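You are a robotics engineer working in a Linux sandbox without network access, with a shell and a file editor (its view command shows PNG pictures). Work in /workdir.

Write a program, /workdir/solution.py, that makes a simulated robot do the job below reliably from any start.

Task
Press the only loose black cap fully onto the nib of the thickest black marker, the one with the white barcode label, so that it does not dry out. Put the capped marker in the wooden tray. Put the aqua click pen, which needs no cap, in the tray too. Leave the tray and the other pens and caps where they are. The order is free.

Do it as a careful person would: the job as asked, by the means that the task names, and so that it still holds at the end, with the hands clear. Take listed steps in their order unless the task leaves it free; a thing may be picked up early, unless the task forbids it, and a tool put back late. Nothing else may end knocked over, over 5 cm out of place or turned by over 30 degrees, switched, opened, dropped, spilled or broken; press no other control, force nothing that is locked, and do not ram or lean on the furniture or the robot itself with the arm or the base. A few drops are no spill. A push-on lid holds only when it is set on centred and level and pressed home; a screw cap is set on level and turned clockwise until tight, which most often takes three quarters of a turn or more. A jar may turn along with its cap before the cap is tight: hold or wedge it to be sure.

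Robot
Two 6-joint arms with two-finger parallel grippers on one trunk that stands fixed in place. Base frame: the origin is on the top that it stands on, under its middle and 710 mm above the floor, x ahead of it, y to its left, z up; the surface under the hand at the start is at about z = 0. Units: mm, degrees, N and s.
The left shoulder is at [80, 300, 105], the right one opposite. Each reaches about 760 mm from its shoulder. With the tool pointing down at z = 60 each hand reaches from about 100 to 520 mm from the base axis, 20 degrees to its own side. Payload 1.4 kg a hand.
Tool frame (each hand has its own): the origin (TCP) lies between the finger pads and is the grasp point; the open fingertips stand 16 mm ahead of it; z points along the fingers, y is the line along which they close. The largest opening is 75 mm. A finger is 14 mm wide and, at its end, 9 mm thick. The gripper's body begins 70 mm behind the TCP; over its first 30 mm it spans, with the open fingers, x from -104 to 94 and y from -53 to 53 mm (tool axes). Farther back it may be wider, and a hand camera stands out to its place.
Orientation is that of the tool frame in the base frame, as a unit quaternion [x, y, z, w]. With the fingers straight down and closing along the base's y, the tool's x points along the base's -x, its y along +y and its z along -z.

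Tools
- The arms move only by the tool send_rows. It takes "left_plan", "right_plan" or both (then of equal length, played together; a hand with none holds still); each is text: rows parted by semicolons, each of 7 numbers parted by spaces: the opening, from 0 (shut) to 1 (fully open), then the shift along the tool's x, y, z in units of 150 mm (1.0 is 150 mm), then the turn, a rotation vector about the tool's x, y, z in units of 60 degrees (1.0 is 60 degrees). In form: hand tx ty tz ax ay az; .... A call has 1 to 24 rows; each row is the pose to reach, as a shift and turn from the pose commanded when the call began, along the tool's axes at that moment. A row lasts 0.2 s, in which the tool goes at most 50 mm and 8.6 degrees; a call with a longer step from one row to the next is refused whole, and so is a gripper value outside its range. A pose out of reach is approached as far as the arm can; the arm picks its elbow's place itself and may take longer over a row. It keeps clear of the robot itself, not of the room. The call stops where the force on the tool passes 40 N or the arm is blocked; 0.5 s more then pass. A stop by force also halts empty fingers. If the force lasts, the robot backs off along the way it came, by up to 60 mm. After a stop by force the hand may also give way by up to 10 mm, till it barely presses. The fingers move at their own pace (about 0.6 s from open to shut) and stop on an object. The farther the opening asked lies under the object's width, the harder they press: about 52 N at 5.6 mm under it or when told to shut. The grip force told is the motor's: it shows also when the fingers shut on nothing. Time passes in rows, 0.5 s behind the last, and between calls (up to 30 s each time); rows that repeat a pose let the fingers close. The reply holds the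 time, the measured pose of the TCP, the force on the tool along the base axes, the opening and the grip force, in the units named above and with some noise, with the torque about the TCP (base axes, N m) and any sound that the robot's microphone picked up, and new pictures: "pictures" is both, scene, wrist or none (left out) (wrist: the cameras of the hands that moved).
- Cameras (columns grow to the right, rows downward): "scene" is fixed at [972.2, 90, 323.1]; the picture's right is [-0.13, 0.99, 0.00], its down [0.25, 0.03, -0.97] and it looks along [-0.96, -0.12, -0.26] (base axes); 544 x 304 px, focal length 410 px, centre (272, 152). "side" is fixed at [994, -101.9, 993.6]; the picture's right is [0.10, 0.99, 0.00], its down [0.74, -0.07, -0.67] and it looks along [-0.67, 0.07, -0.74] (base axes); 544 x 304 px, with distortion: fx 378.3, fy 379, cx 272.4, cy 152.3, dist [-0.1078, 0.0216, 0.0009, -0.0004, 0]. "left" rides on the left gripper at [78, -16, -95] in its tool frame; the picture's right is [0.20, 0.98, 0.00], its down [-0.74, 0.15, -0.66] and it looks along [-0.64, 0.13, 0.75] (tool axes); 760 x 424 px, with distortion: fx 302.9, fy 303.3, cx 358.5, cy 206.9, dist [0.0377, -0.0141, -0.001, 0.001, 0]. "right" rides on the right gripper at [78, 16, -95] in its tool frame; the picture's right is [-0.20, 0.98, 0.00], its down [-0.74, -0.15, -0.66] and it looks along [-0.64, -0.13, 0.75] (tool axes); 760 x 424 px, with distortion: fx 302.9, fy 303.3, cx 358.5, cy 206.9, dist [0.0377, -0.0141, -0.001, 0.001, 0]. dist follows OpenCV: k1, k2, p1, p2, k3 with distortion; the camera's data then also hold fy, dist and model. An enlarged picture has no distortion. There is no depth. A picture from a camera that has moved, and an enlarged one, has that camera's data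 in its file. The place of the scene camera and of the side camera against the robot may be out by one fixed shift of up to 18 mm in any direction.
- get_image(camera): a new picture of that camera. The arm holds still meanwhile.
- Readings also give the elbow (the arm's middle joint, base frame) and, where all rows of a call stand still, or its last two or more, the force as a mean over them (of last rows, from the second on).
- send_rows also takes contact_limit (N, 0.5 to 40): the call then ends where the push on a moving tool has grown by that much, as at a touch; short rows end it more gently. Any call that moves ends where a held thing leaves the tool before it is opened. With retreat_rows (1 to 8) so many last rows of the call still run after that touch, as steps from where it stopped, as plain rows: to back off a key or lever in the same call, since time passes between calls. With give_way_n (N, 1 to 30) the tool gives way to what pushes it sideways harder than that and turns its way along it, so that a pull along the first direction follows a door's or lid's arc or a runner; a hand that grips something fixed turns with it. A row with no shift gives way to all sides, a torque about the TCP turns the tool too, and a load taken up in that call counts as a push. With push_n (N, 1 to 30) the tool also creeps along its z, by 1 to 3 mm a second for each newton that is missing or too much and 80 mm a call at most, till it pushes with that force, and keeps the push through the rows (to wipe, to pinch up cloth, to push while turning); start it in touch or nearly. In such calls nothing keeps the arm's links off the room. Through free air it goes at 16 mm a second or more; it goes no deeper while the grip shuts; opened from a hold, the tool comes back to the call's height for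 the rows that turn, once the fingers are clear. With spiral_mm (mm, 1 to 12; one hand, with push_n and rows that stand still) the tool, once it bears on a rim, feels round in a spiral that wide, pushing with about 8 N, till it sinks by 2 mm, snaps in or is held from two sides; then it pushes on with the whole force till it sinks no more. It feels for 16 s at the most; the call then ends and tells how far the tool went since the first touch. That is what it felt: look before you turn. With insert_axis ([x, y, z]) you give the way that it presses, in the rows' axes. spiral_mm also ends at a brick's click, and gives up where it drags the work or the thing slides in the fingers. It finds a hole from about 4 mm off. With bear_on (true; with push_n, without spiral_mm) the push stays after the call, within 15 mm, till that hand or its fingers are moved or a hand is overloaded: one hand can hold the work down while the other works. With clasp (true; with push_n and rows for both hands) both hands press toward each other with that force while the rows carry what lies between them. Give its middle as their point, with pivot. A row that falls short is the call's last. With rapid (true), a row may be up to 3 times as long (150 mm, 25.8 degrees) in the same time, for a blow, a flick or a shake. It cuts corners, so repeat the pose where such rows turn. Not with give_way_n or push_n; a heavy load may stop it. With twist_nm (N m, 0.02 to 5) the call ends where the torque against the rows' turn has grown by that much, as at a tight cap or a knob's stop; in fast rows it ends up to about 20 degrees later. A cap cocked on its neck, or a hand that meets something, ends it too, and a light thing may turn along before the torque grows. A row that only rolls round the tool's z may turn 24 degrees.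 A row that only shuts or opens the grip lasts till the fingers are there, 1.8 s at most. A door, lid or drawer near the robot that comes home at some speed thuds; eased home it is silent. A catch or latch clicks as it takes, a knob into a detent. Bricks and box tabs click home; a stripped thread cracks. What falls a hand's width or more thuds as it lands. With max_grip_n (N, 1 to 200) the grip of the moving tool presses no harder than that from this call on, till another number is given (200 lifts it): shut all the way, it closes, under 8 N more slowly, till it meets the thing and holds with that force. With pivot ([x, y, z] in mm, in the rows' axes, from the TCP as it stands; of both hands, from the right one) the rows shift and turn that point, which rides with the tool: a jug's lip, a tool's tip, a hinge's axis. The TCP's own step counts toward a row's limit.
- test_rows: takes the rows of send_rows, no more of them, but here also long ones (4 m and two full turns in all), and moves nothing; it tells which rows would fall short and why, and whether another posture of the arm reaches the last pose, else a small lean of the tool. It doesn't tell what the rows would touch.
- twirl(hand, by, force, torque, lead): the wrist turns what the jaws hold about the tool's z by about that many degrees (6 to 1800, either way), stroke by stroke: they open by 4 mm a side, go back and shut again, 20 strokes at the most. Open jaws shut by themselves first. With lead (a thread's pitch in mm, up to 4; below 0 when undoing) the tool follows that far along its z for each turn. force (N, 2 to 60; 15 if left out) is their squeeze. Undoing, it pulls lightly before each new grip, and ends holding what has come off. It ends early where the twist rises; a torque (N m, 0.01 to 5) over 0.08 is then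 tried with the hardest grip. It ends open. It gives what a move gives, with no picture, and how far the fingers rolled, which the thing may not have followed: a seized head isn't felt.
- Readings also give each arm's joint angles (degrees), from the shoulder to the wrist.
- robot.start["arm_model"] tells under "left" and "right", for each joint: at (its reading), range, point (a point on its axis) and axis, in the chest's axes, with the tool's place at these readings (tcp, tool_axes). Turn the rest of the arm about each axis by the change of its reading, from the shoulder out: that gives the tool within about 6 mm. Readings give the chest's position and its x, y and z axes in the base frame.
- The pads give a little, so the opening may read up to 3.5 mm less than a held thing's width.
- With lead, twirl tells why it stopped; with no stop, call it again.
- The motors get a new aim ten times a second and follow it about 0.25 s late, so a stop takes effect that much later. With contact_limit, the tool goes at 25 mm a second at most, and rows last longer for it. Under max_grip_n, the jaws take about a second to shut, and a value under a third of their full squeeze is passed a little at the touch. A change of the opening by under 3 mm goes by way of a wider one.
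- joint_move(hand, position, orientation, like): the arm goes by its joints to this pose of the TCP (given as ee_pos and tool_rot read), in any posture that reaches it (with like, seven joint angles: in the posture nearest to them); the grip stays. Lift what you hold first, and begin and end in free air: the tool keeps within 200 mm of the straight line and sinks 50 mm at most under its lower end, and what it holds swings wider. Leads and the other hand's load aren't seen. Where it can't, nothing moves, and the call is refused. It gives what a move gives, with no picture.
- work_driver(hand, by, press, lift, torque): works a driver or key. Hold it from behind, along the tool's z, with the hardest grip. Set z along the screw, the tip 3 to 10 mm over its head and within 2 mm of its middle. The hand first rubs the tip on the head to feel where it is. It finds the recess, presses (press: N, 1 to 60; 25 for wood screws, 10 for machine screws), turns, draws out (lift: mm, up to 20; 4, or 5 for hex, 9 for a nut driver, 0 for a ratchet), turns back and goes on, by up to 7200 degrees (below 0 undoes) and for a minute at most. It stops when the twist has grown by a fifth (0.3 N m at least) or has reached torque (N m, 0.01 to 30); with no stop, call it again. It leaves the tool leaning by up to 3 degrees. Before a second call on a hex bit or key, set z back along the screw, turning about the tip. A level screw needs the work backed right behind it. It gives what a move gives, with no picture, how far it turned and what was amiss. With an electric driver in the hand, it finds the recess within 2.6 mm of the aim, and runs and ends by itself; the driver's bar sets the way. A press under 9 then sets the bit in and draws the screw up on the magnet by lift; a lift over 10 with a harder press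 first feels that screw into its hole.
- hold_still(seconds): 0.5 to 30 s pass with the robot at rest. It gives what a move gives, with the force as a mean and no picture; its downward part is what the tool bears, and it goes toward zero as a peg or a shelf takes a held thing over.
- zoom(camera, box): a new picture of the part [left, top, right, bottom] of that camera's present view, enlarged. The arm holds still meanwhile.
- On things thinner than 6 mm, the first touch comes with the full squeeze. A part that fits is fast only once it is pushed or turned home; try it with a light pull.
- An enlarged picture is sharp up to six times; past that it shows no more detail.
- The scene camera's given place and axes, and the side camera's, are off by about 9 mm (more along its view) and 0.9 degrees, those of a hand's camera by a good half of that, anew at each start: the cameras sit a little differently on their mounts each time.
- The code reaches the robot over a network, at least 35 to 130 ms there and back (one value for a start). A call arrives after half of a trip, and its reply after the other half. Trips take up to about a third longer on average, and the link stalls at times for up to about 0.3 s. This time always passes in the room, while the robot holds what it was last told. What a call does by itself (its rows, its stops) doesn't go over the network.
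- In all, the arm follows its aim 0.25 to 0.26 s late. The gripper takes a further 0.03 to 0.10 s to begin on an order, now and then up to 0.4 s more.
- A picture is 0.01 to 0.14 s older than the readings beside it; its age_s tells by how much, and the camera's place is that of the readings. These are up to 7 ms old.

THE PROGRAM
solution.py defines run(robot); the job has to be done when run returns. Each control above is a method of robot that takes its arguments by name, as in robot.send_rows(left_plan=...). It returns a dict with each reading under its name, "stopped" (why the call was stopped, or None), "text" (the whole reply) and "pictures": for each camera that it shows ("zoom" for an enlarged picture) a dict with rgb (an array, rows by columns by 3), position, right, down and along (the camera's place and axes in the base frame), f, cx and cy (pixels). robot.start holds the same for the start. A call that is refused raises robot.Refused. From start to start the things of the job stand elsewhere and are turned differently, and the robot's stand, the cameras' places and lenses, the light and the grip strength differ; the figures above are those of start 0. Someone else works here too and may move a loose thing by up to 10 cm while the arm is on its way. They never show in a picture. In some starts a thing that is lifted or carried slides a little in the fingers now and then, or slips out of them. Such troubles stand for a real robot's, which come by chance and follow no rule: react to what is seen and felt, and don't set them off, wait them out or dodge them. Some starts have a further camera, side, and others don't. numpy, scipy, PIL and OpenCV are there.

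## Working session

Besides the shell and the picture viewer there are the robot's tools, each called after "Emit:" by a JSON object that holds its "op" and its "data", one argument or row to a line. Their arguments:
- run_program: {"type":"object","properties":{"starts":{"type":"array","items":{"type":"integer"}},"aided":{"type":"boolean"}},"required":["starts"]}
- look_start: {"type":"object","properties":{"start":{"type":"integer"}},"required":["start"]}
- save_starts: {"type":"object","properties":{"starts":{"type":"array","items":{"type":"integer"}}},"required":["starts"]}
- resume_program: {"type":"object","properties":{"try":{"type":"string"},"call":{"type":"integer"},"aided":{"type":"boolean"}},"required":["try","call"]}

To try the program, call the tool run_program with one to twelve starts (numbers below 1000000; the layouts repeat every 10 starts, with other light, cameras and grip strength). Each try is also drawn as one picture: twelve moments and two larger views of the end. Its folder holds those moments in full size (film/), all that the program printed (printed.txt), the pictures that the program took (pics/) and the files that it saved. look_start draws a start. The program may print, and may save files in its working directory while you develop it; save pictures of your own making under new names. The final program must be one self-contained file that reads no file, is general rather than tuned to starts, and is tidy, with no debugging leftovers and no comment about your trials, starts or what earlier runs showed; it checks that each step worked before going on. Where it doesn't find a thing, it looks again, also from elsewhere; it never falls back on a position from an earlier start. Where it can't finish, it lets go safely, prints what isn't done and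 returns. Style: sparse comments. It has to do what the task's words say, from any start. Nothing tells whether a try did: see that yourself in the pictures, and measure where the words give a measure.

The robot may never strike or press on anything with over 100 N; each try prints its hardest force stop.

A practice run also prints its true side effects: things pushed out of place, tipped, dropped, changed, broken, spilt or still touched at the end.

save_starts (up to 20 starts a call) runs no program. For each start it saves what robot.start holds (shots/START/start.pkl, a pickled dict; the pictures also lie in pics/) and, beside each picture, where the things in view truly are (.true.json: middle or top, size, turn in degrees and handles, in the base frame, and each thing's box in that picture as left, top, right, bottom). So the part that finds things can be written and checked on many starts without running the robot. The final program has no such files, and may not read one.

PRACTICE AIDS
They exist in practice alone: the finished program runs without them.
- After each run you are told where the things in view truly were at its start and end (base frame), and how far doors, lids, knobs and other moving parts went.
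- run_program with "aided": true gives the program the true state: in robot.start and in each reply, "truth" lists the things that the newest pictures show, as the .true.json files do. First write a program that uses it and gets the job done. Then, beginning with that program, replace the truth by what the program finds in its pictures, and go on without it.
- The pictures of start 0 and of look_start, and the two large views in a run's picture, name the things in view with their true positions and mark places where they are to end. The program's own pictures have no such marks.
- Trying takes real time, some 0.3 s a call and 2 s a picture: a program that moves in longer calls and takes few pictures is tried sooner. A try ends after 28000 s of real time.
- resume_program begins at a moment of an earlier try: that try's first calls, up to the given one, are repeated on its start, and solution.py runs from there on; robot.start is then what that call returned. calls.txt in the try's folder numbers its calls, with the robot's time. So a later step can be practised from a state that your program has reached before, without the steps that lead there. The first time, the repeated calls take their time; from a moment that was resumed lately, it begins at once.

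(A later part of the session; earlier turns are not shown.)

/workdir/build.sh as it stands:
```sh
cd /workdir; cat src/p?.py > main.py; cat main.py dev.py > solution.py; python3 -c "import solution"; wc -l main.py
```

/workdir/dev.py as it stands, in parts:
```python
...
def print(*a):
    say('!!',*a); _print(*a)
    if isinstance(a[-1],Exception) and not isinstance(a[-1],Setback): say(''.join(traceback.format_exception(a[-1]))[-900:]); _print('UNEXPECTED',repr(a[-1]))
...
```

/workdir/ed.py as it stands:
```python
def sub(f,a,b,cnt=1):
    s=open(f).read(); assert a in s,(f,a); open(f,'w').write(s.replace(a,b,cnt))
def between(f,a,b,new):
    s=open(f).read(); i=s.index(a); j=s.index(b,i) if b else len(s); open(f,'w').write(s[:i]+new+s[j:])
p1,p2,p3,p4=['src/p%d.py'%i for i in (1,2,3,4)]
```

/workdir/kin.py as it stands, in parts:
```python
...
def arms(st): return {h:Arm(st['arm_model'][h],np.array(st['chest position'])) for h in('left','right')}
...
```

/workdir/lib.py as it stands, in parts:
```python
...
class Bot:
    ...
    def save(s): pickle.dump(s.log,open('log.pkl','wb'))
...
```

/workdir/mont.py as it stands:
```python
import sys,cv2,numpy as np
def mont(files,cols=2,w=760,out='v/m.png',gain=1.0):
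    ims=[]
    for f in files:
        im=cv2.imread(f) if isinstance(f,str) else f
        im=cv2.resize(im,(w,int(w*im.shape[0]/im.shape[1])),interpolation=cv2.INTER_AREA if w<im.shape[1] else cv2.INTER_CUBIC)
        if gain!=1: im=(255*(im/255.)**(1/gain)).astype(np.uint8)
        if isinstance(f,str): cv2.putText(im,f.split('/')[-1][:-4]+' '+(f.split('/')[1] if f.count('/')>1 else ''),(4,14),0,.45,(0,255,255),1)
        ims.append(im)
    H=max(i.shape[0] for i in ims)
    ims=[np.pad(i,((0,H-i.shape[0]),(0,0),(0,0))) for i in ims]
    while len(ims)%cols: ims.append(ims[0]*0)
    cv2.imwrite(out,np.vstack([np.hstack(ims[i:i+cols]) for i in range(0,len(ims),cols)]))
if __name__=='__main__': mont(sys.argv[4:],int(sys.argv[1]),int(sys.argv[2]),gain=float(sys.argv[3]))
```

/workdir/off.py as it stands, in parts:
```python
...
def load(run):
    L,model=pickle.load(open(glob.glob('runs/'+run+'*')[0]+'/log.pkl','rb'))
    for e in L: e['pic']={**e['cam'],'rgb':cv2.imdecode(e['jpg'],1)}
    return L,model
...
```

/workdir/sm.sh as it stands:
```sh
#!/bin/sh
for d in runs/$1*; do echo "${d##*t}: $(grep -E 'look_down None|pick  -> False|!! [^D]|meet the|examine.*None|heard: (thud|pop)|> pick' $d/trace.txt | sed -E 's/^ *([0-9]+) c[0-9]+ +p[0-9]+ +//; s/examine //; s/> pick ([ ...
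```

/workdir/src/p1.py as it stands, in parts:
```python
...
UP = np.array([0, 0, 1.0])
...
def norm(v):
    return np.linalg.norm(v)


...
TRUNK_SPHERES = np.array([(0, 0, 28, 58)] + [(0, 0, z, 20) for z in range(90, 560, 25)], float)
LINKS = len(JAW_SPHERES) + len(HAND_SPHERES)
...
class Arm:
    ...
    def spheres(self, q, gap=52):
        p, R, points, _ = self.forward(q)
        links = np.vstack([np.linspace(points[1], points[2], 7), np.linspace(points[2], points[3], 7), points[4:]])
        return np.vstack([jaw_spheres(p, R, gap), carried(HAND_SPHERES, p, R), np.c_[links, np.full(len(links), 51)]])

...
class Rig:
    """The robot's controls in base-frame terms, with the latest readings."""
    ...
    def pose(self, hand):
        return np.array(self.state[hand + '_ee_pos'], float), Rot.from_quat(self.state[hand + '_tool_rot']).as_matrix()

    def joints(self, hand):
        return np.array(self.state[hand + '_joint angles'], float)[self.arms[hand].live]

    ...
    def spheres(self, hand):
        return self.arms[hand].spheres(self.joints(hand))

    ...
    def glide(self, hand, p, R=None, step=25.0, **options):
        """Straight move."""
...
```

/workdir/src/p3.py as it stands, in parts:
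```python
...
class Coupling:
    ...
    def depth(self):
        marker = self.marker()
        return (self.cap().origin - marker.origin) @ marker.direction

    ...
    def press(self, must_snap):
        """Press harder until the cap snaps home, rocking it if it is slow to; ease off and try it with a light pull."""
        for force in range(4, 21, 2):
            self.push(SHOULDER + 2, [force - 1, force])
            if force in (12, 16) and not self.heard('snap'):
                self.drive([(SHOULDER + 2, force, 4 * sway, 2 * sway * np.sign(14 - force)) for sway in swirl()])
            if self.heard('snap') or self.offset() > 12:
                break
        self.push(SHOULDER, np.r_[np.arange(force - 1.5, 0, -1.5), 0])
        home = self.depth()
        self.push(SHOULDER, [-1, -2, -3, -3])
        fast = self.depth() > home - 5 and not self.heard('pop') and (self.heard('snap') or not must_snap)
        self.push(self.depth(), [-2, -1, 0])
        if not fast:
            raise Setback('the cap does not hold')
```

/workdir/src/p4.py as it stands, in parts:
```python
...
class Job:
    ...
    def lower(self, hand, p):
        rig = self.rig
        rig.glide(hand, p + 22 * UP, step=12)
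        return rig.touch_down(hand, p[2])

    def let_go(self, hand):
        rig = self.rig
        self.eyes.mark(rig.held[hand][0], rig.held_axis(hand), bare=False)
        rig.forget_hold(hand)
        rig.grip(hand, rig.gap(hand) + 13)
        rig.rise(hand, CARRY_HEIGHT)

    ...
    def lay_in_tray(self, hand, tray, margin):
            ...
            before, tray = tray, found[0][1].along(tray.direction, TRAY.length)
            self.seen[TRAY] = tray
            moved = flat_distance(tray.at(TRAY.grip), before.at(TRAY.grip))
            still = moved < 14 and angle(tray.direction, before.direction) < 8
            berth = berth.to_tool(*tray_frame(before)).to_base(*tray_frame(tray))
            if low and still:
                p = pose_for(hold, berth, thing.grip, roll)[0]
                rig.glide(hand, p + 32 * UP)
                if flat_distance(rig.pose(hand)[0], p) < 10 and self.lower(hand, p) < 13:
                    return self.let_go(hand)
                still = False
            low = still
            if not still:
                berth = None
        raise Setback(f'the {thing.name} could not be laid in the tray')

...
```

```bash
cd /workdir && cat > tidy2.py <<'EOF'
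from ed import *
sub(p3,"self.depth() > home - 5 and","self.depth() > home - 9 and")
sub(p4,"""self.lower(hand, p) < 13:
                    return self.let_go(hand)
""","""self.lower(hand, p) < 13:
                    # Fingertips that bear on the tray's floor would drag it as they open.
                    rig.glide(hand, rig.pose(hand)[0] + 3 * UP)
                    return self.let_go(hand)
""")
EOF
python3 tidy2.py && sh build.sh
```

```text
1620 main.py
```

Emit:
{"op": "run_program", "data": {
  "starts": [106,107,108,109,110,112,114,115,141,173,183,124]
}}

```text
start 106: the program ran to its end; ended at 322 s after 192 calls; force stops 0; side effects: none; picture: runs/047_start106/film.png
truly, at the start (base frame, mm): thick black marker middle [180.0, 169.0, 8.0], turned -180.0 degrees; wooden pen tray middle [391.0, -208.0, 12.0], turned 14.0 degrees; aqua click pen middle [460.0, 64.0, 5.0], turned -160.0 degrees; black brush pen middle [373.0, 284.0, 5.0], turned -98.0 degrees; black double marker middle [367.0, 272.0, 5.0], turned -99.0 degrees; pen holder middle [477.0, 376.0, 51.0], turned -83.0 degrees; peach gel pen middle [346.0, 265.0, 5.0], turned -99.0 degrees; black sign pen middle [357.0, 239.0, 5.0], turned -99.0 degrees; grey twin-tip pen middle [337.0, 256.0, 4.0], turned -100.0 degrees; olive gel pen middle [333.0, 329.0, 4.0], turned -94.0 degrees; long double marker cap middle [302.0, 283.0, 6.0], turned 81.0 degrees; grey rollerball pen middle [334.0, 365.0, 5.0], turned -92.0 degrees; phone stand middle [452.0, -423.0, 37.0], turned -114.0 degrees; frosted gel pen middle [300.0, 181.0, 4.0], turned -97.0 degrees; long grey twin marker cap middle [363.0, 127.0, 12.0], turned -88.0 degrees; black charcoal pencil middle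 [308.0, 141.0, 4.0], turned -88.0 degrees
truly, at the end (base frame, mm): thick black marker middle [387.0, -193.0, 13.0], turned -77.0 degrees; wooden pen tray middle [391.0, -208.0, 12.0], turned 13.0 degrees; aqua click pen middle [391.0, -227.0, 10.0], turned 103.0 degrees; long double marker cap middle [302.0, 283.0, 6.0], turned 81.0 degrees; grey twin-tip pen middle [337.0, 256.0, 4.0], turned -100.0 degrees; peach gel pen middle [346.0, 265.0, 5.0], turned -99.0 degrees; black sign pen middle [357.0, 239.0, 5.0], turned -99.0 degrees; black double marker middle [367.0, 272.0, 5.0], turned -99.0 degrees; olive gel pen middle [333.0, 329.0, 4.0], turned -94.0 degrees; black brush pen middle [373.0, 284.0, 5.0], turned -98.0 degrees; frosted gel pen middle [300.0, 181.0, 4.0], turned -97.0 degrees; grey rollerball pen middle [334.0, 365.0, 5.0], turned -92.0 degrees; white gel pen middle [286.0, 156.0, 4.0], turned -90.0 degrees; black charcoal pencil middle [308.0, 141.0, 4.0], turned -88.0 degrees; grey twin marker middle [324.0, 126.0, 11.0], turned -88.0 degrees; blue gel pen middle [290.0, 114.0, 9.0], turned -89.0 degrees
truly, parts that move: broad pen nib turns from 0 (shut) to 2 (open) degrees: 0 at the start, 0 to 0 on the way, 0 at the end; pen button slides from 0 (shut) to 5 (open) mm: -0 at the start, -0 to -0 on the way, -0 at the end; pen tip slides from 0 (shut) to 4 (open) mm: 0 at the start, 0 to 0 on the way, 0 at the end
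Done: the capped marker and the aqua pen lie in the tray.

start 107: the program ran to its end; ended at 349 s after 211 calls; force stops 0; side effects: none; picture: runs/047_start107/film.png
truly, at the start (base frame, mm): thick black marker middle [180.0, 169.0, 8.0], turned -180.0 degrees; wooden pen tray middle [293.0, -252.0, 12.0], turned -123.0 degrees; aqua click pen middle [460.0, 64.0, 5.0], turned -160.0 degrees; black brush pen middle [373.0, 284.0, 5.0], turned -98.0 degrees; black double marker middle [367.0, 272.0, 5.0], turned -99.0 degrees; pen holder middle [477.0, 376.0, 51.0], turned -83.0 degrees; peach gel pen middle [346.0, 265.0, 5.0], turned -99.0 degrees; black sign pen middle [357.0, 239.0, 5.0], turned -99.0 degrees; grey twin-tip pen middle [337.0, 256.0, 4.0], turned -100.0 degrees; olive gel pen middle [333.0, 329.0, 4.0], turned -94.0 degrees; long double marker cap middle [302.0, 283.0, 6.0], turned 81.0 degrees; grey rollerball pen middle [334.0, 365.0, 5.0], turned -92.0 degrees; phone stand middle [452.0, -423.0, 37.0], turned -114.0 degrees; frosted gel pen middle [300.0, 181.0, 4.0], turned -97.0 degrees; charcoal pencil guard middle [369.0, 143.0, 4.0], turned -88.0 degrees; long red twin marker cap middle [362.0, 134.0, 5.0], turned -88.0 degrees
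truly, at the end (base frame, mm): thick black marker middle [282.0, -236.0, 14.0], turned 147.0 degrees; wooden pen tray middle [293.0, -252.0, 12.0], turned -123.0 degrees; aqua click pen middle [310.0, -264.0, 9.0], turned -33.0 degrees; thick marker cap middle [256.0, -277.0, 14.0], turned -33.0 degrees; long double marker cap middle [302.0, 283.0, 6.0], turned 81.0 degrees; grey twin-tip pen middle [337.0, 256.0, 4.0], turned -100.0 degrees; peach gel pen middle [346.0, 265.0, 5.0], turned -99.0 degrees; black sign pen middle [357.0, 239.0, 5.0], turned -99.0 degrees; pen button middle [340.0, -216.0, 10.0], slid to -0.0 (shut 0.0, open 5.0); black double marker middle [367.0, 272.0, 5.0], turned -99.0 degrees; olive gel pen middle [333.0, 329.0, 4.0], turned -94.0 degrees; black brush pen middle [373.0, 284.0, 5.0], turned -98.0 degrees; frosted gel pen middle [300.0, 181.0, 4.0], turned -97.0 degrees; grey rollerball pen middle [334.0, 365.0, 5.0], turned -92.0 degrees; white gel pen middle [286.0, 156.0, 4.0], turned -90.0 degrees; black charcoal pencil middle [308.0, 141.0, 4.0], turned -88.0 degrees
truly, parts that move: broad pen nib turns from 0 (shut) to 2 (open) degrees: 0 at the start, 0 to 0 on the way, 0 at the end; pen button slides from 0 (shut) to 5 (open) mm: -0 at the start, -0 to -0 on the way, -0 at the end; pen tip slides from 0 (shut) to 4 (open) mm: 0 at the start, 0 to 0 on the way, 0 at the end
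Done: the capped marker and the aqua pen lie in the tray.

start 108: the program ran to its end; ended at 322 s after 191 calls; force stops 0; side effects: none; picture: runs/047_start108/film.png
truly, at the start (base frame, mm): thick black marker middle [180.0, 169.0, 8.0], turned -180.0 degrees; wooden pen tray middle [425.0, -163.0, 12.0], turned -156.0 degrees; aqua click pen middle [460.0, 64.0, 5.0], turned -160.0 degrees; black brush pen middle [373.0, 284.0, 5.0], turned -98.0 degrees; black double marker middle [367.0, 272.0, 5.0], turned -99.0 degrees; pen holder middle [477.0, 376.0, 51.0], turned -83.0 degrees; peach gel pen middle [346.0, 265.0, 5.0], turned -99.0 degrees; black sign pen middle [357.0, 239.0, 5.0], turned -99.0 degrees; grey twin-tip pen middle [337.0, 256.0, 4.0], turned -100.0 degrees; olive gel pen middle [333.0, 329.0, 4.0], turned -94.0 degrees; long double marker cap middle [302.0, 283.0, 6.0], turned 81.0 degrees; grey rollerball pen middle [334.0, 365.0, 5.0], turned -92.0 degrees; phone stand middle [452.0, -423.0, 37.0], turned -114.0 degrees; white gel pen cap middle [340.0, 156.0, 4.0], turned -90.0 degrees; charcoal pencil guard middle [369.0, 143.0, 4.0], turned -88.0 degrees; frosted gel pen middle [300.0, 181.0, 4.0], turned -97.0 degrees
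truly, at the end (base frame, mm): thick black marker middle [416.0, -149.0, 14.0], turned 113.0 degrees; wooden pen tray middle [425.0, -163.0, 12.0], turned -156.0 degrees; aqua click pen middle [432.0, -181.0, 11.0], turned 113.0 degrees; long double marker cap middle [302.0, 283.0, 6.0], turned 81.0 degrees; grey twin-tip pen middle [337.0, 256.0, 4.0], turned -100.0 degrees; peach gel pen middle [346.0, 265.0, 5.0], turned -99.0 degrees; black sign pen middle [357.0, 239.0, 5.0], turned -99.0 degrees; black double marker middle [367.0, 272.0, 5.0], turned -99.0 degrees; olive gel pen middle [333.0, 329.0, 4.0], turned -94.0 degrees; black brush pen middle [373.0, 284.0, 5.0], turned -98.0 degrees; frosted gel pen middle [300.0, 181.0, 4.0], turned -97.0 degrees; grey rollerball pen middle [334.0, 365.0, 5.0], turned -92.0 degrees; white gel pen middle [286.0, 156.0, 4.0], turned -90.0 degrees; thick marker cap middle [371.0, -168.0, 14.0], turned -67.0 degrees; white gel pen cap middle [340.0, 156.0, 4.0], turned -90.0 degrees; black charcoal pencil middle [308.0, 141.0, 4.0], turned -88.0 degrees
truly, parts that move: broad pen nib turns from 0 (shut) to 2 (open) degrees: 0 at the start, 0 to 0 on the way, 0 at the end; pen button slides from 0 (shut) to 5 (open) mm: -0 at the start, -0 to -0 on the way, -0 at the end; pen tip slides from 0 (shut) to 4 (open) mm: 0 at the start, 0 to 0 on the way, 0 at the end
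Done: the capped marker and the aqua pen lie in the tray.

start 109: the program ran to its end; ended at 332 s after 209 calls; force stops 0; side effects: none; picture: runs/047_start109/film.png
truly, at the start (base frame, mm): thick black marker middle [180.0, 169.0, 8.0], turned -180.0 degrees; wooden pen tray middle [428.0, -146.0, 12.0], turned -10.0 degrees; aqua click pen middle [460.0, 64.0, 5.0], turned -160.0 degrees; black brush pen middle [373.0, 284.0, 5.0], turned -98.0 degrees; black double marker middle [367.0, 272.0, 5.0], turned -99.0 degrees; pen holder middle [477.0, 376.0, 51.0], turned -83.0 degrees; peach gel pen middle [346.0, 265.0, 5.0], turned -99.0 degrees; black sign pen middle [357.0, 239.0, 5.0], turned -99.0 degrees; grey twin-tip pen middle [337.0, 256.0, 4.0], turned -100.0 degrees; olive gel pen middle [333.0, 329.0, 4.0], turned -94.0 degrees; long double marker cap middle [302.0, 283.0, 6.0], turned 81.0 degrees; grey rollerball pen middle [334.0, 365.0, 5.0], turned -92.0 degrees; phone stand middle [452.0, -423.0, 37.0], turned -114.0 degrees; white gel pen cap middle [340.0, 156.0, 4.0], turned -90.0 degrees; frosted gel pen middle [300.0, 181.0, 4.0], turned -97.0 degrees; charcoal pencil guard middle [369.0, 143.0, 4.0], turned -88.0 degrees
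truly, at the end (base frame, mm): thick black marker middle [429.0, -167.0, 14.0], turned 80.0 degrees; wooden pen tray middle [428.0, -146.0, 12.0], turned -10.0 degrees; aqua click pen middle [430.0, -128.0, 9.0], turned -100.0 degrees; long double marker cap middle [302.0, 283.0, 6.0], turned 81.0 degrees; grey twin-tip pen middle [337.0, 256.0, 4.0], turned -100.0 degrees; peach gel pen middle [346.0, 265.0, 5.0], turned -99.0 degrees; black sign pen middle [357.0, 239.0, 5.0], turned -99.0 degrees; black double marker middle [367.0, 272.0, 5.0], turned -99.0 degrees; olive gel pen middle [333.0, 329.0, 4.0], turned -94.0 degrees; black brush pen middle [373.0, 284.0, 5.0], turned -98.0 degrees; frosted gel pen middle [300.0, 181.0, 4.0], turned -97.0 degrees; grey rollerball pen middle [334.0, 365.0, 5.0], turned -92.0 degrees; white gel pen middle [286.0, 156.0, 4.0], turned -90.0 degrees; white gel pen cap middle [340.0, 156.0, 4.0], turned -90.0 degrees; black charcoal pencil middle [308.0, 141.0, 4.0], turned -88.0 degrees; thick marker cap middle [381.0, -159.0, 14.0], turned -100.0 degrees
truly, parts that move: broad pen nib turns from 0 (shut) to 2 (open) degrees: 0 at the start, 0 to 0 on the way, 0 at the end; pen button slides from 0 (shut) to 5 (open) mm: -0 at the start, -0 to -0 on the way, -0 at the end; pen tip slides from 0 (shut) to 4 (open) mm: 0 at the start, 0 to 0 on the way, 0 at the end
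Done: the capped marker and the aqua pen lie in the tray.

start 110: the program ran to its end; ended at 357 s after 200 calls; force stops 0; side effects: none; picture: runs/047_start110/film.png
truly, at the start (base frame, mm): thick black marker middle [180.0, 169.0, 8.0], turned -180.0 degrees; wooden pen tray middle [220.0, -214.0, 12.0], turned 99.0 degrees; aqua click pen middle [460.0, 64.0, 5.0], turned -160.0 degrees; black brush pen middle [373.0, 284.0, 5.0], turned -98.0 degrees; black double marker middle [367.0, 272.0, 5.0], turned -99.0 degrees; pen holder middle [477.0, 376.0, 51.0], turned -83.0 degrees; peach gel pen middle [346.0, 265.0, 5.0], turned -99.0 degrees; black sign pen middle [357.0, 239.0, 5.0], turned -99.0 degrees; grey twin-tip pen middle [337.0, 256.0, 4.0], turned -100.0 degrees; olive gel pen middle [333.0, 329.0, 4.0], turned -94.0 degrees; long double marker cap middle [302.0, 283.0, 6.0], turned 81.0 degrees; grey rollerball pen middle [334.0, 365.0, 5.0], turned -92.0 degrees; phone stand middle [452.0, -423.0, 37.0], turned -114.0 degrees; frosted gel pen middle [300.0, 181.0, 4.0], turned -97.0 degrees; charcoal pencil guard middle [369.0, 143.0, 4.0], turned -88.0 degrees; long red twin marker cap middle [362.0, 134.0, 5.0], turned -88.0 degrees
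truly, at the end (base frame, mm): thick black marker middle [205.0, -217.0, 14.0], turned -171.0 degrees; wooden pen tray middle [220.0, -214.0, 12.0], turned 99.0 degrees; aqua click pen middle [234.0, -194.0, 11.0], turned 9.0 degrees; long double marker cap middle [302.0, 283.0, 6.0], turned 81.0 degrees; pen button middle [243.0, -249.0, 10.0], slid to -0.0 (shut 0.0, open 5.0); grey twin-tip pen middle [337.0, 256.0, 4.0], turned -100.0 degrees; peach gel pen middle [346.0, 265.0, 5.0], turned -99.0 degrees; thick marker cap middle [213.0, -265.0, 14.0], turned 9.0 degrees; black sign pen middle [357.0, 239.0, 5.0], turned -99.0 degrees; black double marker middle [367.0, 272.0, 5.0], turned -99.0 degrees; olive gel pen middle [333.0, 329.0, 4.0], turned -94.0 degrees; black brush pen middle [373.0, 284.0, 5.0], turned -98.0 degrees; frosted gel pen middle [300.0, 181.0, 4.0], turned -97.0 degrees; grey rollerball pen middle [334.0, 365.0, 5.0], turned -92.0 degrees; white gel pen middle [286.0, 156.0, 4.0], turned -90.0 degrees; white gel pen cap middle [340.0, 156.0, 4.0], turned -90.0 degrees
truly, parts that move: left table drawer slides from 0 (shut) to 280 (open) mm: 0 at the start, 0 to 0 on the way, 0 at the end; broad pen nib turns from 0 (shut) to 2 (open) degrees: 0 at the start, 0 to 0 on the way, 0 at the end; pen button slides from 0 (shut) to 5 (open) mm: -0 at the start, -0 to -0 on the way, -0 at the end; pen tip slides from 0 (shut) to 4 (open) mm: 0 at the start, 0 to 0 on the way, 0 at the end
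Done: the capped marker and the aqua pen lie in the tray.

start 112: the program ran to its end; ended at 377 s after 209 calls; force stops 0; side effects: none; picture: runs/047_start112/film.png
truly, at the start (base frame, mm): thick black marker middle [180.0, 169.0, 8.0], turned -180.0 degrees; wooden pen tray middle [260.0, -250.0, 12.0], turned -73.0 degrees; aqua click pen middle [460.0, 64.0, 5.0], turned -160.0 degrees; black brush pen middle [373.0, 284.0, 5.0], turned -98.0 degrees; black double marker middle [367.0, 272.0, 5.0], turned -99.0 degrees; pen holder middle [477.0, 376.0, 51.0], turned -83.0 degrees; peach gel pen middle [346.0, 265.0, 5.0], turned -99.0 degrees; black sign pen middle [357.0, 239.0, 5.0], turned -99.0 degrees; grey twin-tip pen middle [337.0, 256.0, 4.0], turned -100.0 degrees; olive gel pen middle [333.0, 329.0, 4.0], turned -94.0 degrees; long double marker cap middle [302.0, 283.0, 6.0], turned 81.0 degrees; grey rollerball pen middle [334.0, 365.0, 5.0], turned -92.0 degrees; phone stand middle [452.0, -423.0, 37.0], turned -114.0 degrees; frosted gel pen middle [300.0, 181.0, 4.0], turned -97.0 degrees; charcoal pencil guard middle [369.0, 143.0, 4.0], turned -88.0 degrees; long red twin marker cap middle [362.0, 134.0, 5.0], turned -88.0 degrees
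truly, at the end (base frame, mm): thick black marker middle [248.0, -248.0, 13.0], turned 17.0 degrees; wooden pen tray middle [260.0, -250.0, 12.0], turned -73.0 degrees; aqua click pen middle [279.0, -246.0, 10.0], turned -163.0 degrees; thick marker cap middle [263.0, -295.0, 14.0], turned 17.0 degrees; long double marker cap middle [302.0, 283.0, 6.0], turned 81.0 degrees; grey twin-tip pen middle [337.0, 256.0, 4.0], turned -100.0 degrees; peach gel pen middle [346.0, 265.0, 5.0], turned -99.0 degrees; black sign pen middle [357.0, 239.0, 5.0], turned -99.0 degrees; black double marker middle [367.0, 272.0, 5.0], turned -99.0 degrees; pen button middle [263.0, -192.0, 9.0], slid to -0.0 (shut 0.0, open 5.0); olive gel pen middle [333.0, 329.0, 4.0], turned -94.0 degrees; black brush pen middle [373.0, 284.0, 5.0], turned -98.0 degrees; frosted gel pen middle [300.0, 181.0, 4.0], turned -97.0 degrees; grey rollerball pen middle [334.0, 365.0, 5.0], turned -92.0 degrees; white gel pen middle [286.0, 156.0, 4.0], turned -90.0 degrees; black charcoal pencil middle [308.0, 141.0, 4.0], turned -88.0 degrees
truly, parts that move: broad pen nib turns from 0 (shut) to 2 (open) degrees: 0 at the start, 0 to 0 on the way, 0 at the end; pen button slides from 0 (shut) to 5 (open) mm: -0 at the start, -0 to -0 on the way, -0 at the end; pen tip slides from 0 (shut) to 4 (open) mm: 0 at the start, 0 to 0 on the way, 0 at the end
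Done: the capped marker and the aqua pen lie in the tray.

start 114: the program ran to its end; ended at 308 s after 174 calls; force stops 0; side effects: none; picture: runs/047_start114/film.png
truly, at the start (base frame, mm): thick black marker middle [180.0, 119.0, 8.0], turned -180.0 degrees; wooden pen tray middle [256.0, -290.0, 12.0], turned 112.0 degrees; aqua click pen middle [460.0, 14.0, 5.0], turned -160.0 degrees; pen holder middle [477.0, 326.0, 51.0], turned -83.0 degrees; black brush pen middle [373.0, 234.0, 5.0], turned -98.0 degrees; grey rollerball pen middle [334.0, 315.0, 5.0], turned -92.0 degrees; olive gel pen middle [333.0, 279.0, 4.0], turned -94.0 degrees; black double marker middle [367.0, 222.0, 5.0], turned -99.0 degrees; peach gel pen middle [346.0, 215.0, 5.0], turned -99.0 degrees; grey twin-tip pen middle [337.0, 206.0, 4.0], turned -100.0 degrees; long double marker cap middle [302.0, 233.0, 6.0], turned 81.0 degrees; black sign pen middle [357.0, 189.0, 5.0], turned -99.0 degrees; phone stand middle [452.0, -473.0, 37.0], turned -114.0 degrees; frosted gel pen middle [300.0, 131.0, 4.0], turned -97.0 degrees; white gel pen cap middle [340.0, 106.0, 4.0], turned -90.0 degrees; long red twin marker cap middle [362.0, 84.0, 5.0], turned -88.0 degrees
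truly, at the end (base frame, mm): thick black marker middle [244.0, -291.0, 13.0], turned -159.0 degrees; wooden pen tray middle [256.0, -290.0, 12.0], turned 112.0 degrees; aqua click pen middle [269.0, -278.0, 11.0], turned -158.0 degrees; long double marker cap middle [302.0, 233.0, 6.0], turned 81.0 degrees; olive gel pen middle [333.0, 279.0, 4.0], turned -94.0 degrees; pen button middle [249.0, -226.0, 10.0], slid to -0.0 (shut 0.0, open 5.0); thick marker cap middle [262.0, -336.0, 14.0], turned 21.0 degrees; grey rollerball pen middle [334.0, 315.0, 5.0], turned -92.0 degrees; peach gel pen middle [346.0, 215.0, 5.0], turned -99.0 degrees; grey twin-tip pen middle [337.0, 206.0, 4.0], turned -100.0 degrees; black double marker middle [367.0, 222.0, 5.0], turned -99.0 degrees; black brush pen middle [373.0, 234.0, 5.0], turned -98.0 degrees; black sign pen middle [357.0, 189.0, 5.0], turned -99.0 degrees; frosted gel pen middle [300.0, 131.0, 4.0], turned -97.0 degrees; white gel pen middle [286.0, 106.0, 4.0], turned -90.0 degrees; pen holder middle [477.0, 326.0, 51.0], turned -83.0 degrees
truly, parts that move: broad pen nib turns from 0 (shut) to 2 (open) degrees: 0 at the start, 0 to 0 on the way, 0 at the end; pen button slides from 0 (shut) to 5 (open) mm: -0 at the start, -0 to -0 on the way, -0 at the end
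Done: the capped marker and the aqua pen lie in the tray.

start 115: the program ran to its end; ended at 331 s after 197 calls; force stops 0; side effects: none; picture: runs/047_start115/film.png
truly, at the start (base frame, mm): thick black marker middle [180.0, 169.0, 8.0], turned -180.0 degrees; wooden pen tray middle [368.0, -218.0, 12.0], turned 110.0 degrees; aqua click pen middle [460.0, 64.0, 5.0], turned -160.0 degrees; black brush pen middle [373.0, 284.0, 5.0], turned -98.0 degrees; black double marker middle [367.0, 272.0, 5.0], turned -99.0 degrees; pen holder middle [477.0, 376.0, 51.0], turned -83.0 degrees; peach gel pen middle [346.0, 265.0, 5.0], turned -99.0 degrees; black sign pen middle [357.0, 239.0, 5.0], turned -99.0 degrees; grey twin-tip pen middle [337.0, 256.0, 4.0], turned -100.0 degrees; olive gel pen middle [333.0, 329.0, 4.0], turned -94.0 degrees; long double marker cap middle [302.0, 283.0, 6.0], turned 81.0 degrees; grey rollerball pen middle [334.0, 365.0, 5.0], turned -92.0 degrees; phone stand middle [452.0, -423.0, 37.0], turned -114.0 degrees; frosted gel pen middle [300.0, 181.0, 4.0], turned -97.0 degrees; charcoal pencil guard middle [369.0, 143.0, 4.0], turned -88.0 degrees; long red twin marker cap middle [362.0, 134.0, 5.0], turned -88.0 degrees
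truly, at the end (base frame, mm): thick black marker middle [351.0, -227.0, 14.0], turned -160.0 degrees; wooden pen tray middle [368.0, -218.0, 12.0], turned 110.0 degrees; aqua click pen middle [384.0, -209.0, 11.0], turned 19.0 degrees; long double marker cap middle [302.0, 283.0, 6.0], turned 81.0 degrees; grey twin-tip pen middle [337.0, 256.0, 4.0], turned -100.0 degrees; peach gel pen middle [346.0, 265.0, 5.0], turned -99.0 degrees; thick marker cap middle [368.0, -273.0, 14.0], turned 19.0 degrees; black sign pen middle [357.0, 239.0, 5.0], turned -99.0 degrees; black double marker middle [367.0, 272.0, 5.0], turned -99.0 degrees; olive gel pen middle [333.0, 329.0, 4.0], turned -94.0 degrees; black brush pen middle [373.0, 284.0, 5.0], turned -98.0 degrees; frosted gel pen middle [300.0, 181.0, 4.0], turned -97.0 degrees; grey rollerball pen middle [334.0, 365.0, 5.0], turned -92.0 degrees; pen button middle [402.0, -262.0, 10.0], slid to -0.0 (shut 0.0, open 5.0); white gel pen middle [286.0, 156.0, 4.0], turned -90.0 degrees; black charcoal pencil middle [308.0, 141.0, 4.0], turned -88.0 degrees
truly, parts that move: broad pen nib turns from 0 (shut) to 2 (open) degrees: 0 at the start, 0 to 0 on the way, 0 at the end; pen button slides from 0 (shut) to 5 (open) mm: -0 at the start, -0 to -0 on the way, -0 at the end; pen tip slides from 0 (shut) to 4 (open) mm: 0 at the start, 0 to 0 on the way, 0 at the end
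Done: the capped marker and the aqua pen lie in the tray.

start 141: the program ran to its end; ended at 379 s after 211 calls; force stops 0; side effects: none; picture: runs/047_start141/film.png
truly, at the start (base frame, mm): thick black marker middle [180.0, 219.0, 8.0], turned -180.0 degrees; wooden pen tray middle [239.0, -195.0, 12.0], turned 136.0 degrees; aqua click pen middle [460.0, 114.0, 5.0], turned -160.0 degrees; black double marker middle [367.0, 322.0, 5.0], turned -99.0 degrees; black brush pen middle [373.0, 334.0, 5.0], turned -98.0 degrees; black sign pen middle [357.0, 289.0, 5.0], turned -99.0 degrees; peach gel pen middle [346.0, 315.0, 5.0], turned -99.0 degrees; phone stand middle [452.0, -373.0, 37.0], turned -114.0 degrees; grey twin-tip pen middle [337.0, 306.0, 4.0], turned -100.0 degrees; long double marker cap middle [302.0, 333.0, 6.0], turned 81.0 degrees; white gel pen cap middle [340.0, 206.0, 4.0], turned -90.0 degrees; charcoal pencil guard middle [369.0, 193.0, 4.0], turned -88.0 degrees; olive gel pen middle [333.0, 379.0, 4.0], turned -94.0 degrees; long grey twin marker cap middle [363.0, 177.0, 12.0], turned -88.0 degrees; long red twin marker cap middle [362.0, 184.0, 5.0], turned -88.0 degrees; pen holder middle [477.0, 426.0, 51.0], turned -83.0 degrees
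truly, at the end (base frame, mm): thick black marker middle [225.0, -206.0, 14.0], turned -134.0 degrees; wooden pen tray middle [239.0, -195.0, 12.0], turned 136.0 degrees; aqua click pen middle [246.0, -183.0, 9.0], turned -135.0 degrees; thick marker cap middle [260.0, -241.0, 14.0], turned -134.0 degrees; pen button middle [286.0, -222.0, 10.0], slid to -0.0 (shut 0.0, open 5.0); frosted gel pen middle [300.0, 231.0, 4.0], turned -97.0 degrees; grey twin-tip pen middle [337.0, 306.0, 4.0], turned -100.0 degrees; black sign pen middle [357.0, 289.0, 5.0], turned -99.0 degrees; white gel pen middle [286.0, 206.0, 4.0], turned -90.0 degrees; long double marker cap middle [302.0, 333.0, 6.0], turned 81.0 degrees; peach gel pen middle [346.0, 315.0, 5.0], turned -99.0 degrees; black charcoal pencil middle [308.0, 191.0, 4.0], turned -88.0 degrees; white gel pen cap middle [340.0, 206.0, 4.0], turned -90.0 degrees; grey twin marker middle [324.0, 176.0, 11.0], turned -88.0 degrees; black double marker middle [367.0, 322.0, 5.0], turned -99.0 degrees; red twin marker middle [323.0, 182.0, 5.0], turned -88.0 degrees
truly, parts that move: broad pen nib turns from 0 (shut) to 2 (open) degrees: 0 at the start, 0 to 0 on the way, 0 at the end; pen button slides from 0 (shut) to 5 (open) mm: -0 at the start, -0 to -0 on the way, -0 at the end; pen tip slides from 0 (shut) to 4 (open) mm: 0 at the start, 0 to 0 on the way, 0 at the end
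Done: the capped marker and the aqua pen lie in the tray.

start 173: the program ran to its end; ended at 385 s after 221 calls; force stops 0; side effects: none; picture: runs/047_start173/film.png
truly, at the start (base frame, mm): thick black marker middle [130.0, 169.0, 8.0], turned -180.0 degrees; wooden pen tray middle [387.0, -165.0, 12.0], turned -32.0 degrees; aqua click pen middle [410.0, 64.0, 5.0], turned -160.0 degrees; pen holder middle [427.0, 376.0, 51.0], turned -83.0 degrees; black brush pen middle [323.0, 284.0, 5.0], turned -98.0 degrees; black double marker middle [317.0, 272.0, 5.0], turned -99.0 degrees; phone stand middle [402.0, -423.0, 37.0], turned -114.0 degrees; peach gel pen middle [296.0, 265.0, 5.0], turned -99.0 degrees; black sign pen middle [307.0, 239.0, 5.0], turned -99.0 degrees; grey twin-tip pen middle [287.0, 256.0, 4.0], turned -100.0 degrees; olive gel pen middle [283.0, 329.0, 4.0], turned -94.0 degrees; grey rollerball pen middle [284.0, 365.0, 5.0], turned -92.0 degrees; long double marker cap middle [252.0, 283.0, 6.0], turned 81.0 degrees; pen button middle [391.0, 117.0, 4.0], slid to -0.0 (shut 0.0, open 5.0); long red twin marker cap middle [312.0, 134.0, 5.0], turned -88.0 degrees; long grey twin marker cap middle [313.0, 127.0, 12.0], turned -88.0 degrees
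truly, at the end (base frame, mm): thick black marker middle [386.0, -183.0, 14.0], turned 58.0 degrees; wooden pen tray middle [387.0, -165.0, 12.0], turned -32.0 degrees; aqua click pen middle [406.0, -156.0, 11.0], turned -122.0 degrees; peach gel pen middle [296.0, 265.0, 5.0], turned -99.0 degrees; black double marker middle [317.0, 272.0, 5.0], turned -99.0 degrees; grey twin-tip pen middle [287.0, 256.0, 4.0], turned -100.0 degrees; black brush pen middle [323.0, 284.0, 5.0], turned -98.0 degrees; black sign pen middle [307.0, 239.0, 5.0], turned -99.0 degrees; long double marker cap middle [252.0, 283.0, 6.0], turned 81.0 degrees; olive gel pen middle [283.0, 329.0, 4.0], turned -94.0 degrees; grey rollerball pen middle [284.0, 365.0, 5.0], turned -92.0 degrees; frosted gel pen middle [250.0, 181.0, 4.0], turned -97.0 degrees; thick marker cap middle [345.0, -157.0, 14.0], turned -122.0 degrees; white gel pen middle [236.0, 156.0, 4.0], turned -90.0 degrees; black charcoal pencil middle [258.0, 141.0, 4.0], turned -88.0 degrees; long grey twin marker cap middle [313.0, 127.0, 12.0], turned -88.0 degrees
truly, parts that move: pen button slides from 0 (shut) to 5 (open) mm: -0 at the start, -0 to -0 on the way, -0 at the end; broad pen nib turns from 0 (shut) to 2 (open) degrees: 0 at the start, 0 to 0 on the way, 0 at the end
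Done: the capped marker and the aqua pen lie in the tray.

start 183: the program ran to its end; ended at 464 s after 265 calls; force stops 0; side effects: none; picture: runs/047_start183/film.png
truly, at the start (base frame, mm): thick black marker middle [130.0, 169.0, 8.0], turned -180.0 degrees; wooden pen tray middle [387.0, -165.0, 12.0], turned -32.0 degrees; aqua click pen middle [410.0, 64.0, 5.0], turned -160.0 degrees; pen holder middle [427.0, 376.0, 51.0], turned -83.0 degrees; black brush pen middle [323.0, 284.0, 5.0], turned -98.0 degrees; black double marker middle [317.0, 272.0, 5.0], turned -99.0 degrees; phone stand middle [402.0, -423.0, 37.0], turned -114.0 degrees; peach gel pen middle [296.0, 265.0, 5.0], turned -99.0 degrees; black sign pen middle [307.0, 239.0, 5.0], turned -99.0 degrees; grey twin-tip pen middle [287.0, 256.0, 4.0], turned -100.0 degrees; olive gel pen middle [283.0, 329.0, 4.0], turned -94.0 degrees; grey rollerball pen middle [284.0, 365.0, 5.0], turned -92.0 degrees; long double marker cap middle [252.0, 283.0, 6.0], turned 81.0 degrees; white gel pen cap middle [290.0, 156.0, 4.0], turned -90.0 degrees; pen button middle [391.0, 117.0, 4.0], slid to -0.0 (shut 0.0, open 5.0); long red twin marker cap middle [312.0, 134.0, 5.0], turned -88.0 degrees
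truly, at the end (base frame, mm): thick black marker middle [386.0, -185.0, 14.0], turned 58.0 degrees; wooden pen tray middle [387.0, -165.0, 12.0], turned -32.0 degrees; aqua click pen middle [392.0, -147.0, 11.0], turned -122.0 degrees; peach gel pen middle [296.0, 265.0, 5.0], turned -99.0 degrees; black double marker middle [317.0, 272.0, 5.0], turned -99.0 degrees; grey twin-tip pen middle [287.0, 256.0, 4.0], turned -100.0 degrees; black brush pen middle [323.0, 284.0, 5.0], turned -98.0 degrees; black sign pen middle [307.0, 239.0, 5.0], turned -99.0 degrees; long double marker cap middle [252.0, 283.0, 6.0], turned 81.0 degrees; olive gel pen middle [283.0, 329.0, 4.0], turned -94.0 degrees; grey rollerball pen middle [284.0, 365.0, 5.0], turned -92.0 degrees; frosted gel pen middle [250.0, 181.0, 4.0], turned -97.0 degrees; white gel pen cap middle [290.0, 156.0, 4.0], turned -90.0 degrees; thick marker cap middle [345.0, -159.0, 14.0], turned -122.0 degrees; charcoal pencil guard middle [319.0, 143.0, 4.0], turned -88.0 degrees; white gel pen middle [236.0, 156.0, 4.0], turned -90.0 degrees
truly, parts that move: pen button slides from 0 (shut) to 5 (open) mm: -0 at the start, -0 to -0 on the way, -0 at the end; broad pen nib turns from 0 (shut) to 2 (open) degrees: 0 at the start, 0 to 0 on the way, 0 at the end
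Setback: the nib could not be lined up
Done: the capped marker and the aqua pen lie in the tray.

start 124: the program ran to its end; ended at 317 s after 178 calls; force stops 0; side effects: none; picture: runs/047_start124/film.png
truly, at the start (base frame, mm): thick black marker middle [180.0, 119.0, 8.0], turned -180.0 degrees; wooden pen tray middle [256.0, -290.0, 12.0], turned 112.0 degrees; aqua click pen middle [460.0, 14.0, 5.0], turned -160.0 degrees; pen holder middle [477.0, 326.0, 51.0], turned -83.0 degrees; black brush pen middle [373.0, 234.0, 5.0], turned -98.0 degrees; grey rollerball pen middle [334.0, 315.0, 5.0], turned -92.0 degrees; olive gel pen middle [333.0, 279.0, 4.0], turned -94.0 degrees; black double marker middle [367.0, 222.0, 5.0], turned -99.0 degrees; peach gel pen middle [346.0, 215.0, 5.0], turned -99.0 degrees; grey twin-tip pen middle [337.0, 206.0, 4.0], turned -100.0 degrees; long double marker cap middle [302.0, 233.0, 6.0], turned 81.0 degrees; black sign pen middle [357.0, 189.0, 5.0], turned -99.0 degrees; phone stand middle [452.0, -473.0, 37.0], turned -114.0 degrees; frosted gel pen middle [300.0, 131.0, 4.0], turned -97.0 degrees; white gel pen cap middle [340.0, 106.0, 4.0], turned -90.0 degrees; charcoal pencil guard middle [369.0, 93.0, 4.0], turned -88.0 degrees
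truly, at the end (base frame, mm): thick black marker middle [244.0, -301.0, 14.0], turned -157.0 degrees; wooden pen tray middle [256.0, -290.0, 12.0], turned 112.0 degrees; aqua click pen middle [276.0, -281.0, 10.0], turned 22.0 degrees; long double marker cap middle [302.0, 233.0, 6.0], turned 81.0 degrees; olive gel pen middle [333.0, 279.0, 4.0], turned -94.0 degrees; pen button middle [297.0, -333.0, 10.0], slid to -0.0 (shut 0.0, open 5.0); grey rollerball pen middle [334.0, 315.0, 5.0], turned -92.0 degrees; thick marker cap middle [263.0, -347.0, 14.0], turned 22.0 degrees; peach gel pen middle [346.0, 215.0, 5.0], turned -99.0 degrees; grey twin-tip pen middle [337.0, 206.0, 4.0], turned -100.0 degrees; black double marker middle [367.0, 222.0, 5.0], turned -99.0 degrees; black brush pen middle [373.0, 234.0, 5.0], turned -98.0 degrees; black sign pen middle [357.0, 189.0, 5.0], turned -99.0 degrees; frosted gel pen middle [300.0, 131.0, 4.0], turned -97.0 degrees; white gel pen middle [286.0, 106.0, 4.0], turned -90.0 degrees; pen holder middle [477.0, 326.0, 51.0], turned -83.0 degrees
truly, parts that move: broad pen nib turns from 0 (shut) to 2 (open) degrees: 0 at the start, 0 to 0 on the way, 0 at the end; left table drawer slides from 0 (shut) to 280 (open) mm: 0 at the start, 0 to 0 on the way, 0 at the end; pen button slides from 0 (shut) to 5 (open) mm: -0 at the start, -0 to -0 on the way, -0 at the end
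Done: the capped marker and the aqua pen lie in the tray.
```

```bash
cd /workdir && W=200 ./sm.sh 047 | grep -E 'gone|MISS|!!|None|MEET'; grep -B24 '!! Setback' runs/047_start183/trace.txt | grep -E 'see_nib|capping_line|Setback' | cut -c1-120; grep -c snap runs/047_start106/trace.txt; ls runs/047_start106/pics | tail -3; ls runs/047_start106/film | tail -3
```

```text
107: marker:l;cap:r;capped:r;MISS;capped:r;aqua:l;aqua:r;
109: marker:l;cap:r;capped:r;aqua:l;gone;MISS;aqua:l;aqua:r;
112: marker:l;gone;MISS;marker None;marker:l;cap:r;capped:r;aqua:l;aqua:r;
141: marker:l;cap:r;capped:r;aqua:l;gone;MISS;aqua:l;aqua:r;
183: marker:l;marker:l;gone;MISS;marker None;marker None;marker:l;cap:r;MEET;MEET;MEET;MEET;MEET;MEET;MEET;MEET;MEET;MEET;!! the nib could not be lined up;capped:r;aqua:r;
  286 c135 p37   see_nib True depth -9.8 off [ 0.8 -0.3 17.4] ang 6.1
  287 c137 p38   see_nib True depth -9.3 off [ 0.8 -0.1 17.6] ang 6.0
  288 c139 p39   see_nib True depth -9.4 off [ 0.8  0.4 17.8] ang 5.7
  290 c141 p40   see_nib True depth -9.4 off [ 0.8  0.4 17.9] ang 5.7
  291 c143 p41   see_nib True depth -9.4 off [ 0.8  0.3 17.8] ang 5.7
  292 c145 p42   see_nib True depth -9.4 off [ 0.8  0.3 17.9] ang 5.6
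  293 c147 p43   see_nib True depth -9.4 off [ 0.8  0.3 17.9] ang 5.6
  294 c149 p44   see_nib True depth -9.5 off [ 0.9  0.3 17.9] ang 5.6
  299 c152 p44  !! Setback: the nib could not be lined up
1
216_right.png
220_right.json
220_right.png
09_235s.png
10_276s.png
11_322s.png
```

```bash
cd /workdir && grep -n -E 'capping_line|see_nib|see_cap|TEXT' runs/047_start183/trace.txt | sed -n '1,9p;24,34p' | cut -c1-210; grep -h -E 'see_nib' runs/04[5-7]*/trace.txt | wc -l;  grep -c 'meet the' runs/04[5-7]*/trace.txt | grep -v ':0'; python3 -c "
from PIL import Image
import glob
f=sorted(glob.glob('runs/047_start106/pics/*.png'))[-1]; print(f); Image.open(f).save('v/a.png')"
```

```text
111:  257 c121 p34   capping_line  -> [Ax([215 -75  72] az160 el0) 45]
112:  280 c129 p35   see_cap True Ax([25  0  3] az-180 el2)
113:  283 c132 p36   see_cap True Ax([24  0  4] az-179 el3)
114:  283 c132 p36   see_nib True depth 3.8 off [ 2.1 -3.2 40.1] ang 14.7
115:  284 c134 p36    TEXT ["left hand out of reach, approached as far as the arm can: row 5 (row 5: the arm would meet the robot's body; short by 9.0 mm and 3.0 degrees)"]
116:  286 c135 p37   see_cap True Ax([25  0  4] az-180 el3)
117:  286 c135 p37   see_nib True depth -9.8 off [ 0.8 -0.3 17.4] ang 6.1
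118:  286 c136 p37    TEXT ["left hand out of reach, approached as far as the arm can: row 1 (row 1: the arm would meet the robot's body; short by 6.0 mm and 2.0 degrees)"]
119:  287 c137 p38   see_cap True Ax([24  0  4] az-179 el3)
134:  293 c147 p43   see_cap True Ax([25  0  4] az-179 el3)
135:  293 c147 p43   see_nib True depth -9.4 off [ 0.8  0.3 17.9] ang 5.6
136:  293 c148 p43    TEXT ["left hand out of reach, approached as far as the arm can: row 1 (row 1: the arm would meet the robot's body; short by 7.0 mm and 2.0 degrees)"]
137:  294 c149 p44   see_cap True Ax([25  0  4] az-179 el3)
138:  294 c149 p44   see_nib True depth -9.5 off [ 0.9  0.3 17.9] ang 5.6
139:  294 c150 p44    TEXT ["left hand out of reach, approached as far as the arm can: row 1 (row 1: the arm would meet the robot's body; short by 7.0 mm and 2.0 degrees)"]
140:  295 c151 p44    TEXT ["left hand out of reach, approached as far as the arm can: row 2 (row 2: the arm would meet the robot's body; short by 7.0 mm and 0.0 degrees)"]
144:  299 c152 p44   capping_line  -> [Ax([215 -60  72] az150 el0) 45]
145:  301 c155 p45   see_cap True Ax([25  0  3] az-179 el3)
146:  304 c158 p46   see_cap True Ax([24  0  4] az-179 el3)
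147:  304 c158 p46   see_nib True depth -3.2 off [ 2.   0.  36.5] ang 16.6
170
runs/047_start183/trace.txt:10
runs/047_start106/pics/220_right.png
```

View /workdir/runs/047_start106/pics/220_right.png

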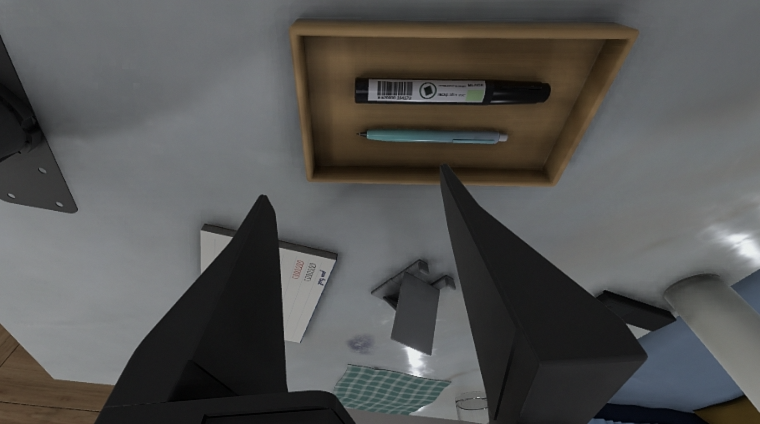

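```bash
cd /workdir && cat > t61.py <<'EOF'
from off import *
for run,i in (('047_start183',40),('047_start183',49),('047_start173',None)):
    L,model=load(run)
    if i is None: i=max(k for k,l in enumerate(L) if l['held']['left'] and l['held']['right'])
    class F: start={**L[i]['state'],'arm_model':model}
    rig=Rig(F); a=rig.spheres('left'); b=rig.spheres('right'); arm=rig.arms['left']
    def arg(a,b):
        d=np.linalg.norm(a[:,None,:3]-b[:,:3],axis=2)-a[:,3:]-b[:,3]; k=np.unravel_index(d.argmin(),d.shape); return round(d.min(),1),int(k[0]),int(k[1])
    print(run,i,L[i]['tag'],'pose',rig.pose('left')[0].round(),'q',rig.joints('left').round(),'\n  fixtures',arg(a[:LINKS],arm.fixtures),'links-fixt',arg(a[LINKS+7:],TRUNK_SPHERES),'own',arg(a[6:LINKS],a[LINKS:LINKS+5]),'hands',arg(a[6:LINKS],b[6:LINKS]),'links',arg(a[LINKS:],b),arg(a,b[LINKS:]))
EOF
python3 t61.py; grep -h 'capping_line' runs/04[5-7]*/trace.txt | sed 's/.*Ax//' | sort | uniq -c | sort -rn | head -12
```

```text
047_start183 40 put_cap_on pose [138. -34.  61.] q [ 71. -16. 152.  -9.  91.  64.] 
  fixtures (np.float64(7.5), 10, 0) links-fixt (np.float64(86.2), 7, 6) own (np.float64(148.8), 2, 0) hands (np.float64(70.1), 7, 4) links (np.float64(118.5), 15, 2) (np.float64(113.1), 4, 15)
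047_start183 49 stow/find/examine pose [176. -42.  64.] q [ 62. -10. 150. -16.  82.  51.] 
  fixtures (np.float64(22.7), 10, 0) links-fixt (np.float64(120.4), 8, 4) own (np.float64(152.1), 4, 0) hands (np.float64(155.9), 5, 8) links (np.float64(200.2), 15, 14) (np.float64(188.8), 3, 0)
047_start173 24 put_cap_on pose [136. -67.  72.] q [ 63.  -2. 138.  -2.  66.  60.] 
  fixtures (np.float64(23.5), 10, 3) links-fixt (np.float64(117.0), 8, 4) own (np.float64(169.3), 4, 1) hands (np.float64(31.6), 5, 8) links (np.float64(73.7), 15, 2) (np.float64(76.7), 4, 15)
      8 ([ 215 -105   72] az160 el0) 45]
      4 ([200 -90  72] az160 el0) 45]
      2 ([260 -30  72] az160 el0) 61]
      2 ([215 -90  72] az160 el0) 45]
      2 ([215 -75  72] az160 el0) 45]
      2 ([200 -15  72] az160 el0) 45]
      2 ([ 230 -105   72] az160 el0) 45]
      2 ([ 215 -120   72] az160 el0) 45]
      2 ([ 200 -105   72] az160 el0) 49]
      1 ([410 150  72] az160 el0) 49]
      1 ([380 -60  72] az150 el0) 45]
      1 ([245 -75  72] az170 el0) 45]
```

```bash
cd /workdir && cp main.py solution.py && cp main.py main_048.py && grep -nE 'open\(|pickle|import os|truth|/workdir' solution.py; grep -c '#' solution.py; awk 'length>120' solution.py | wc -l
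```

```text
29
0
```

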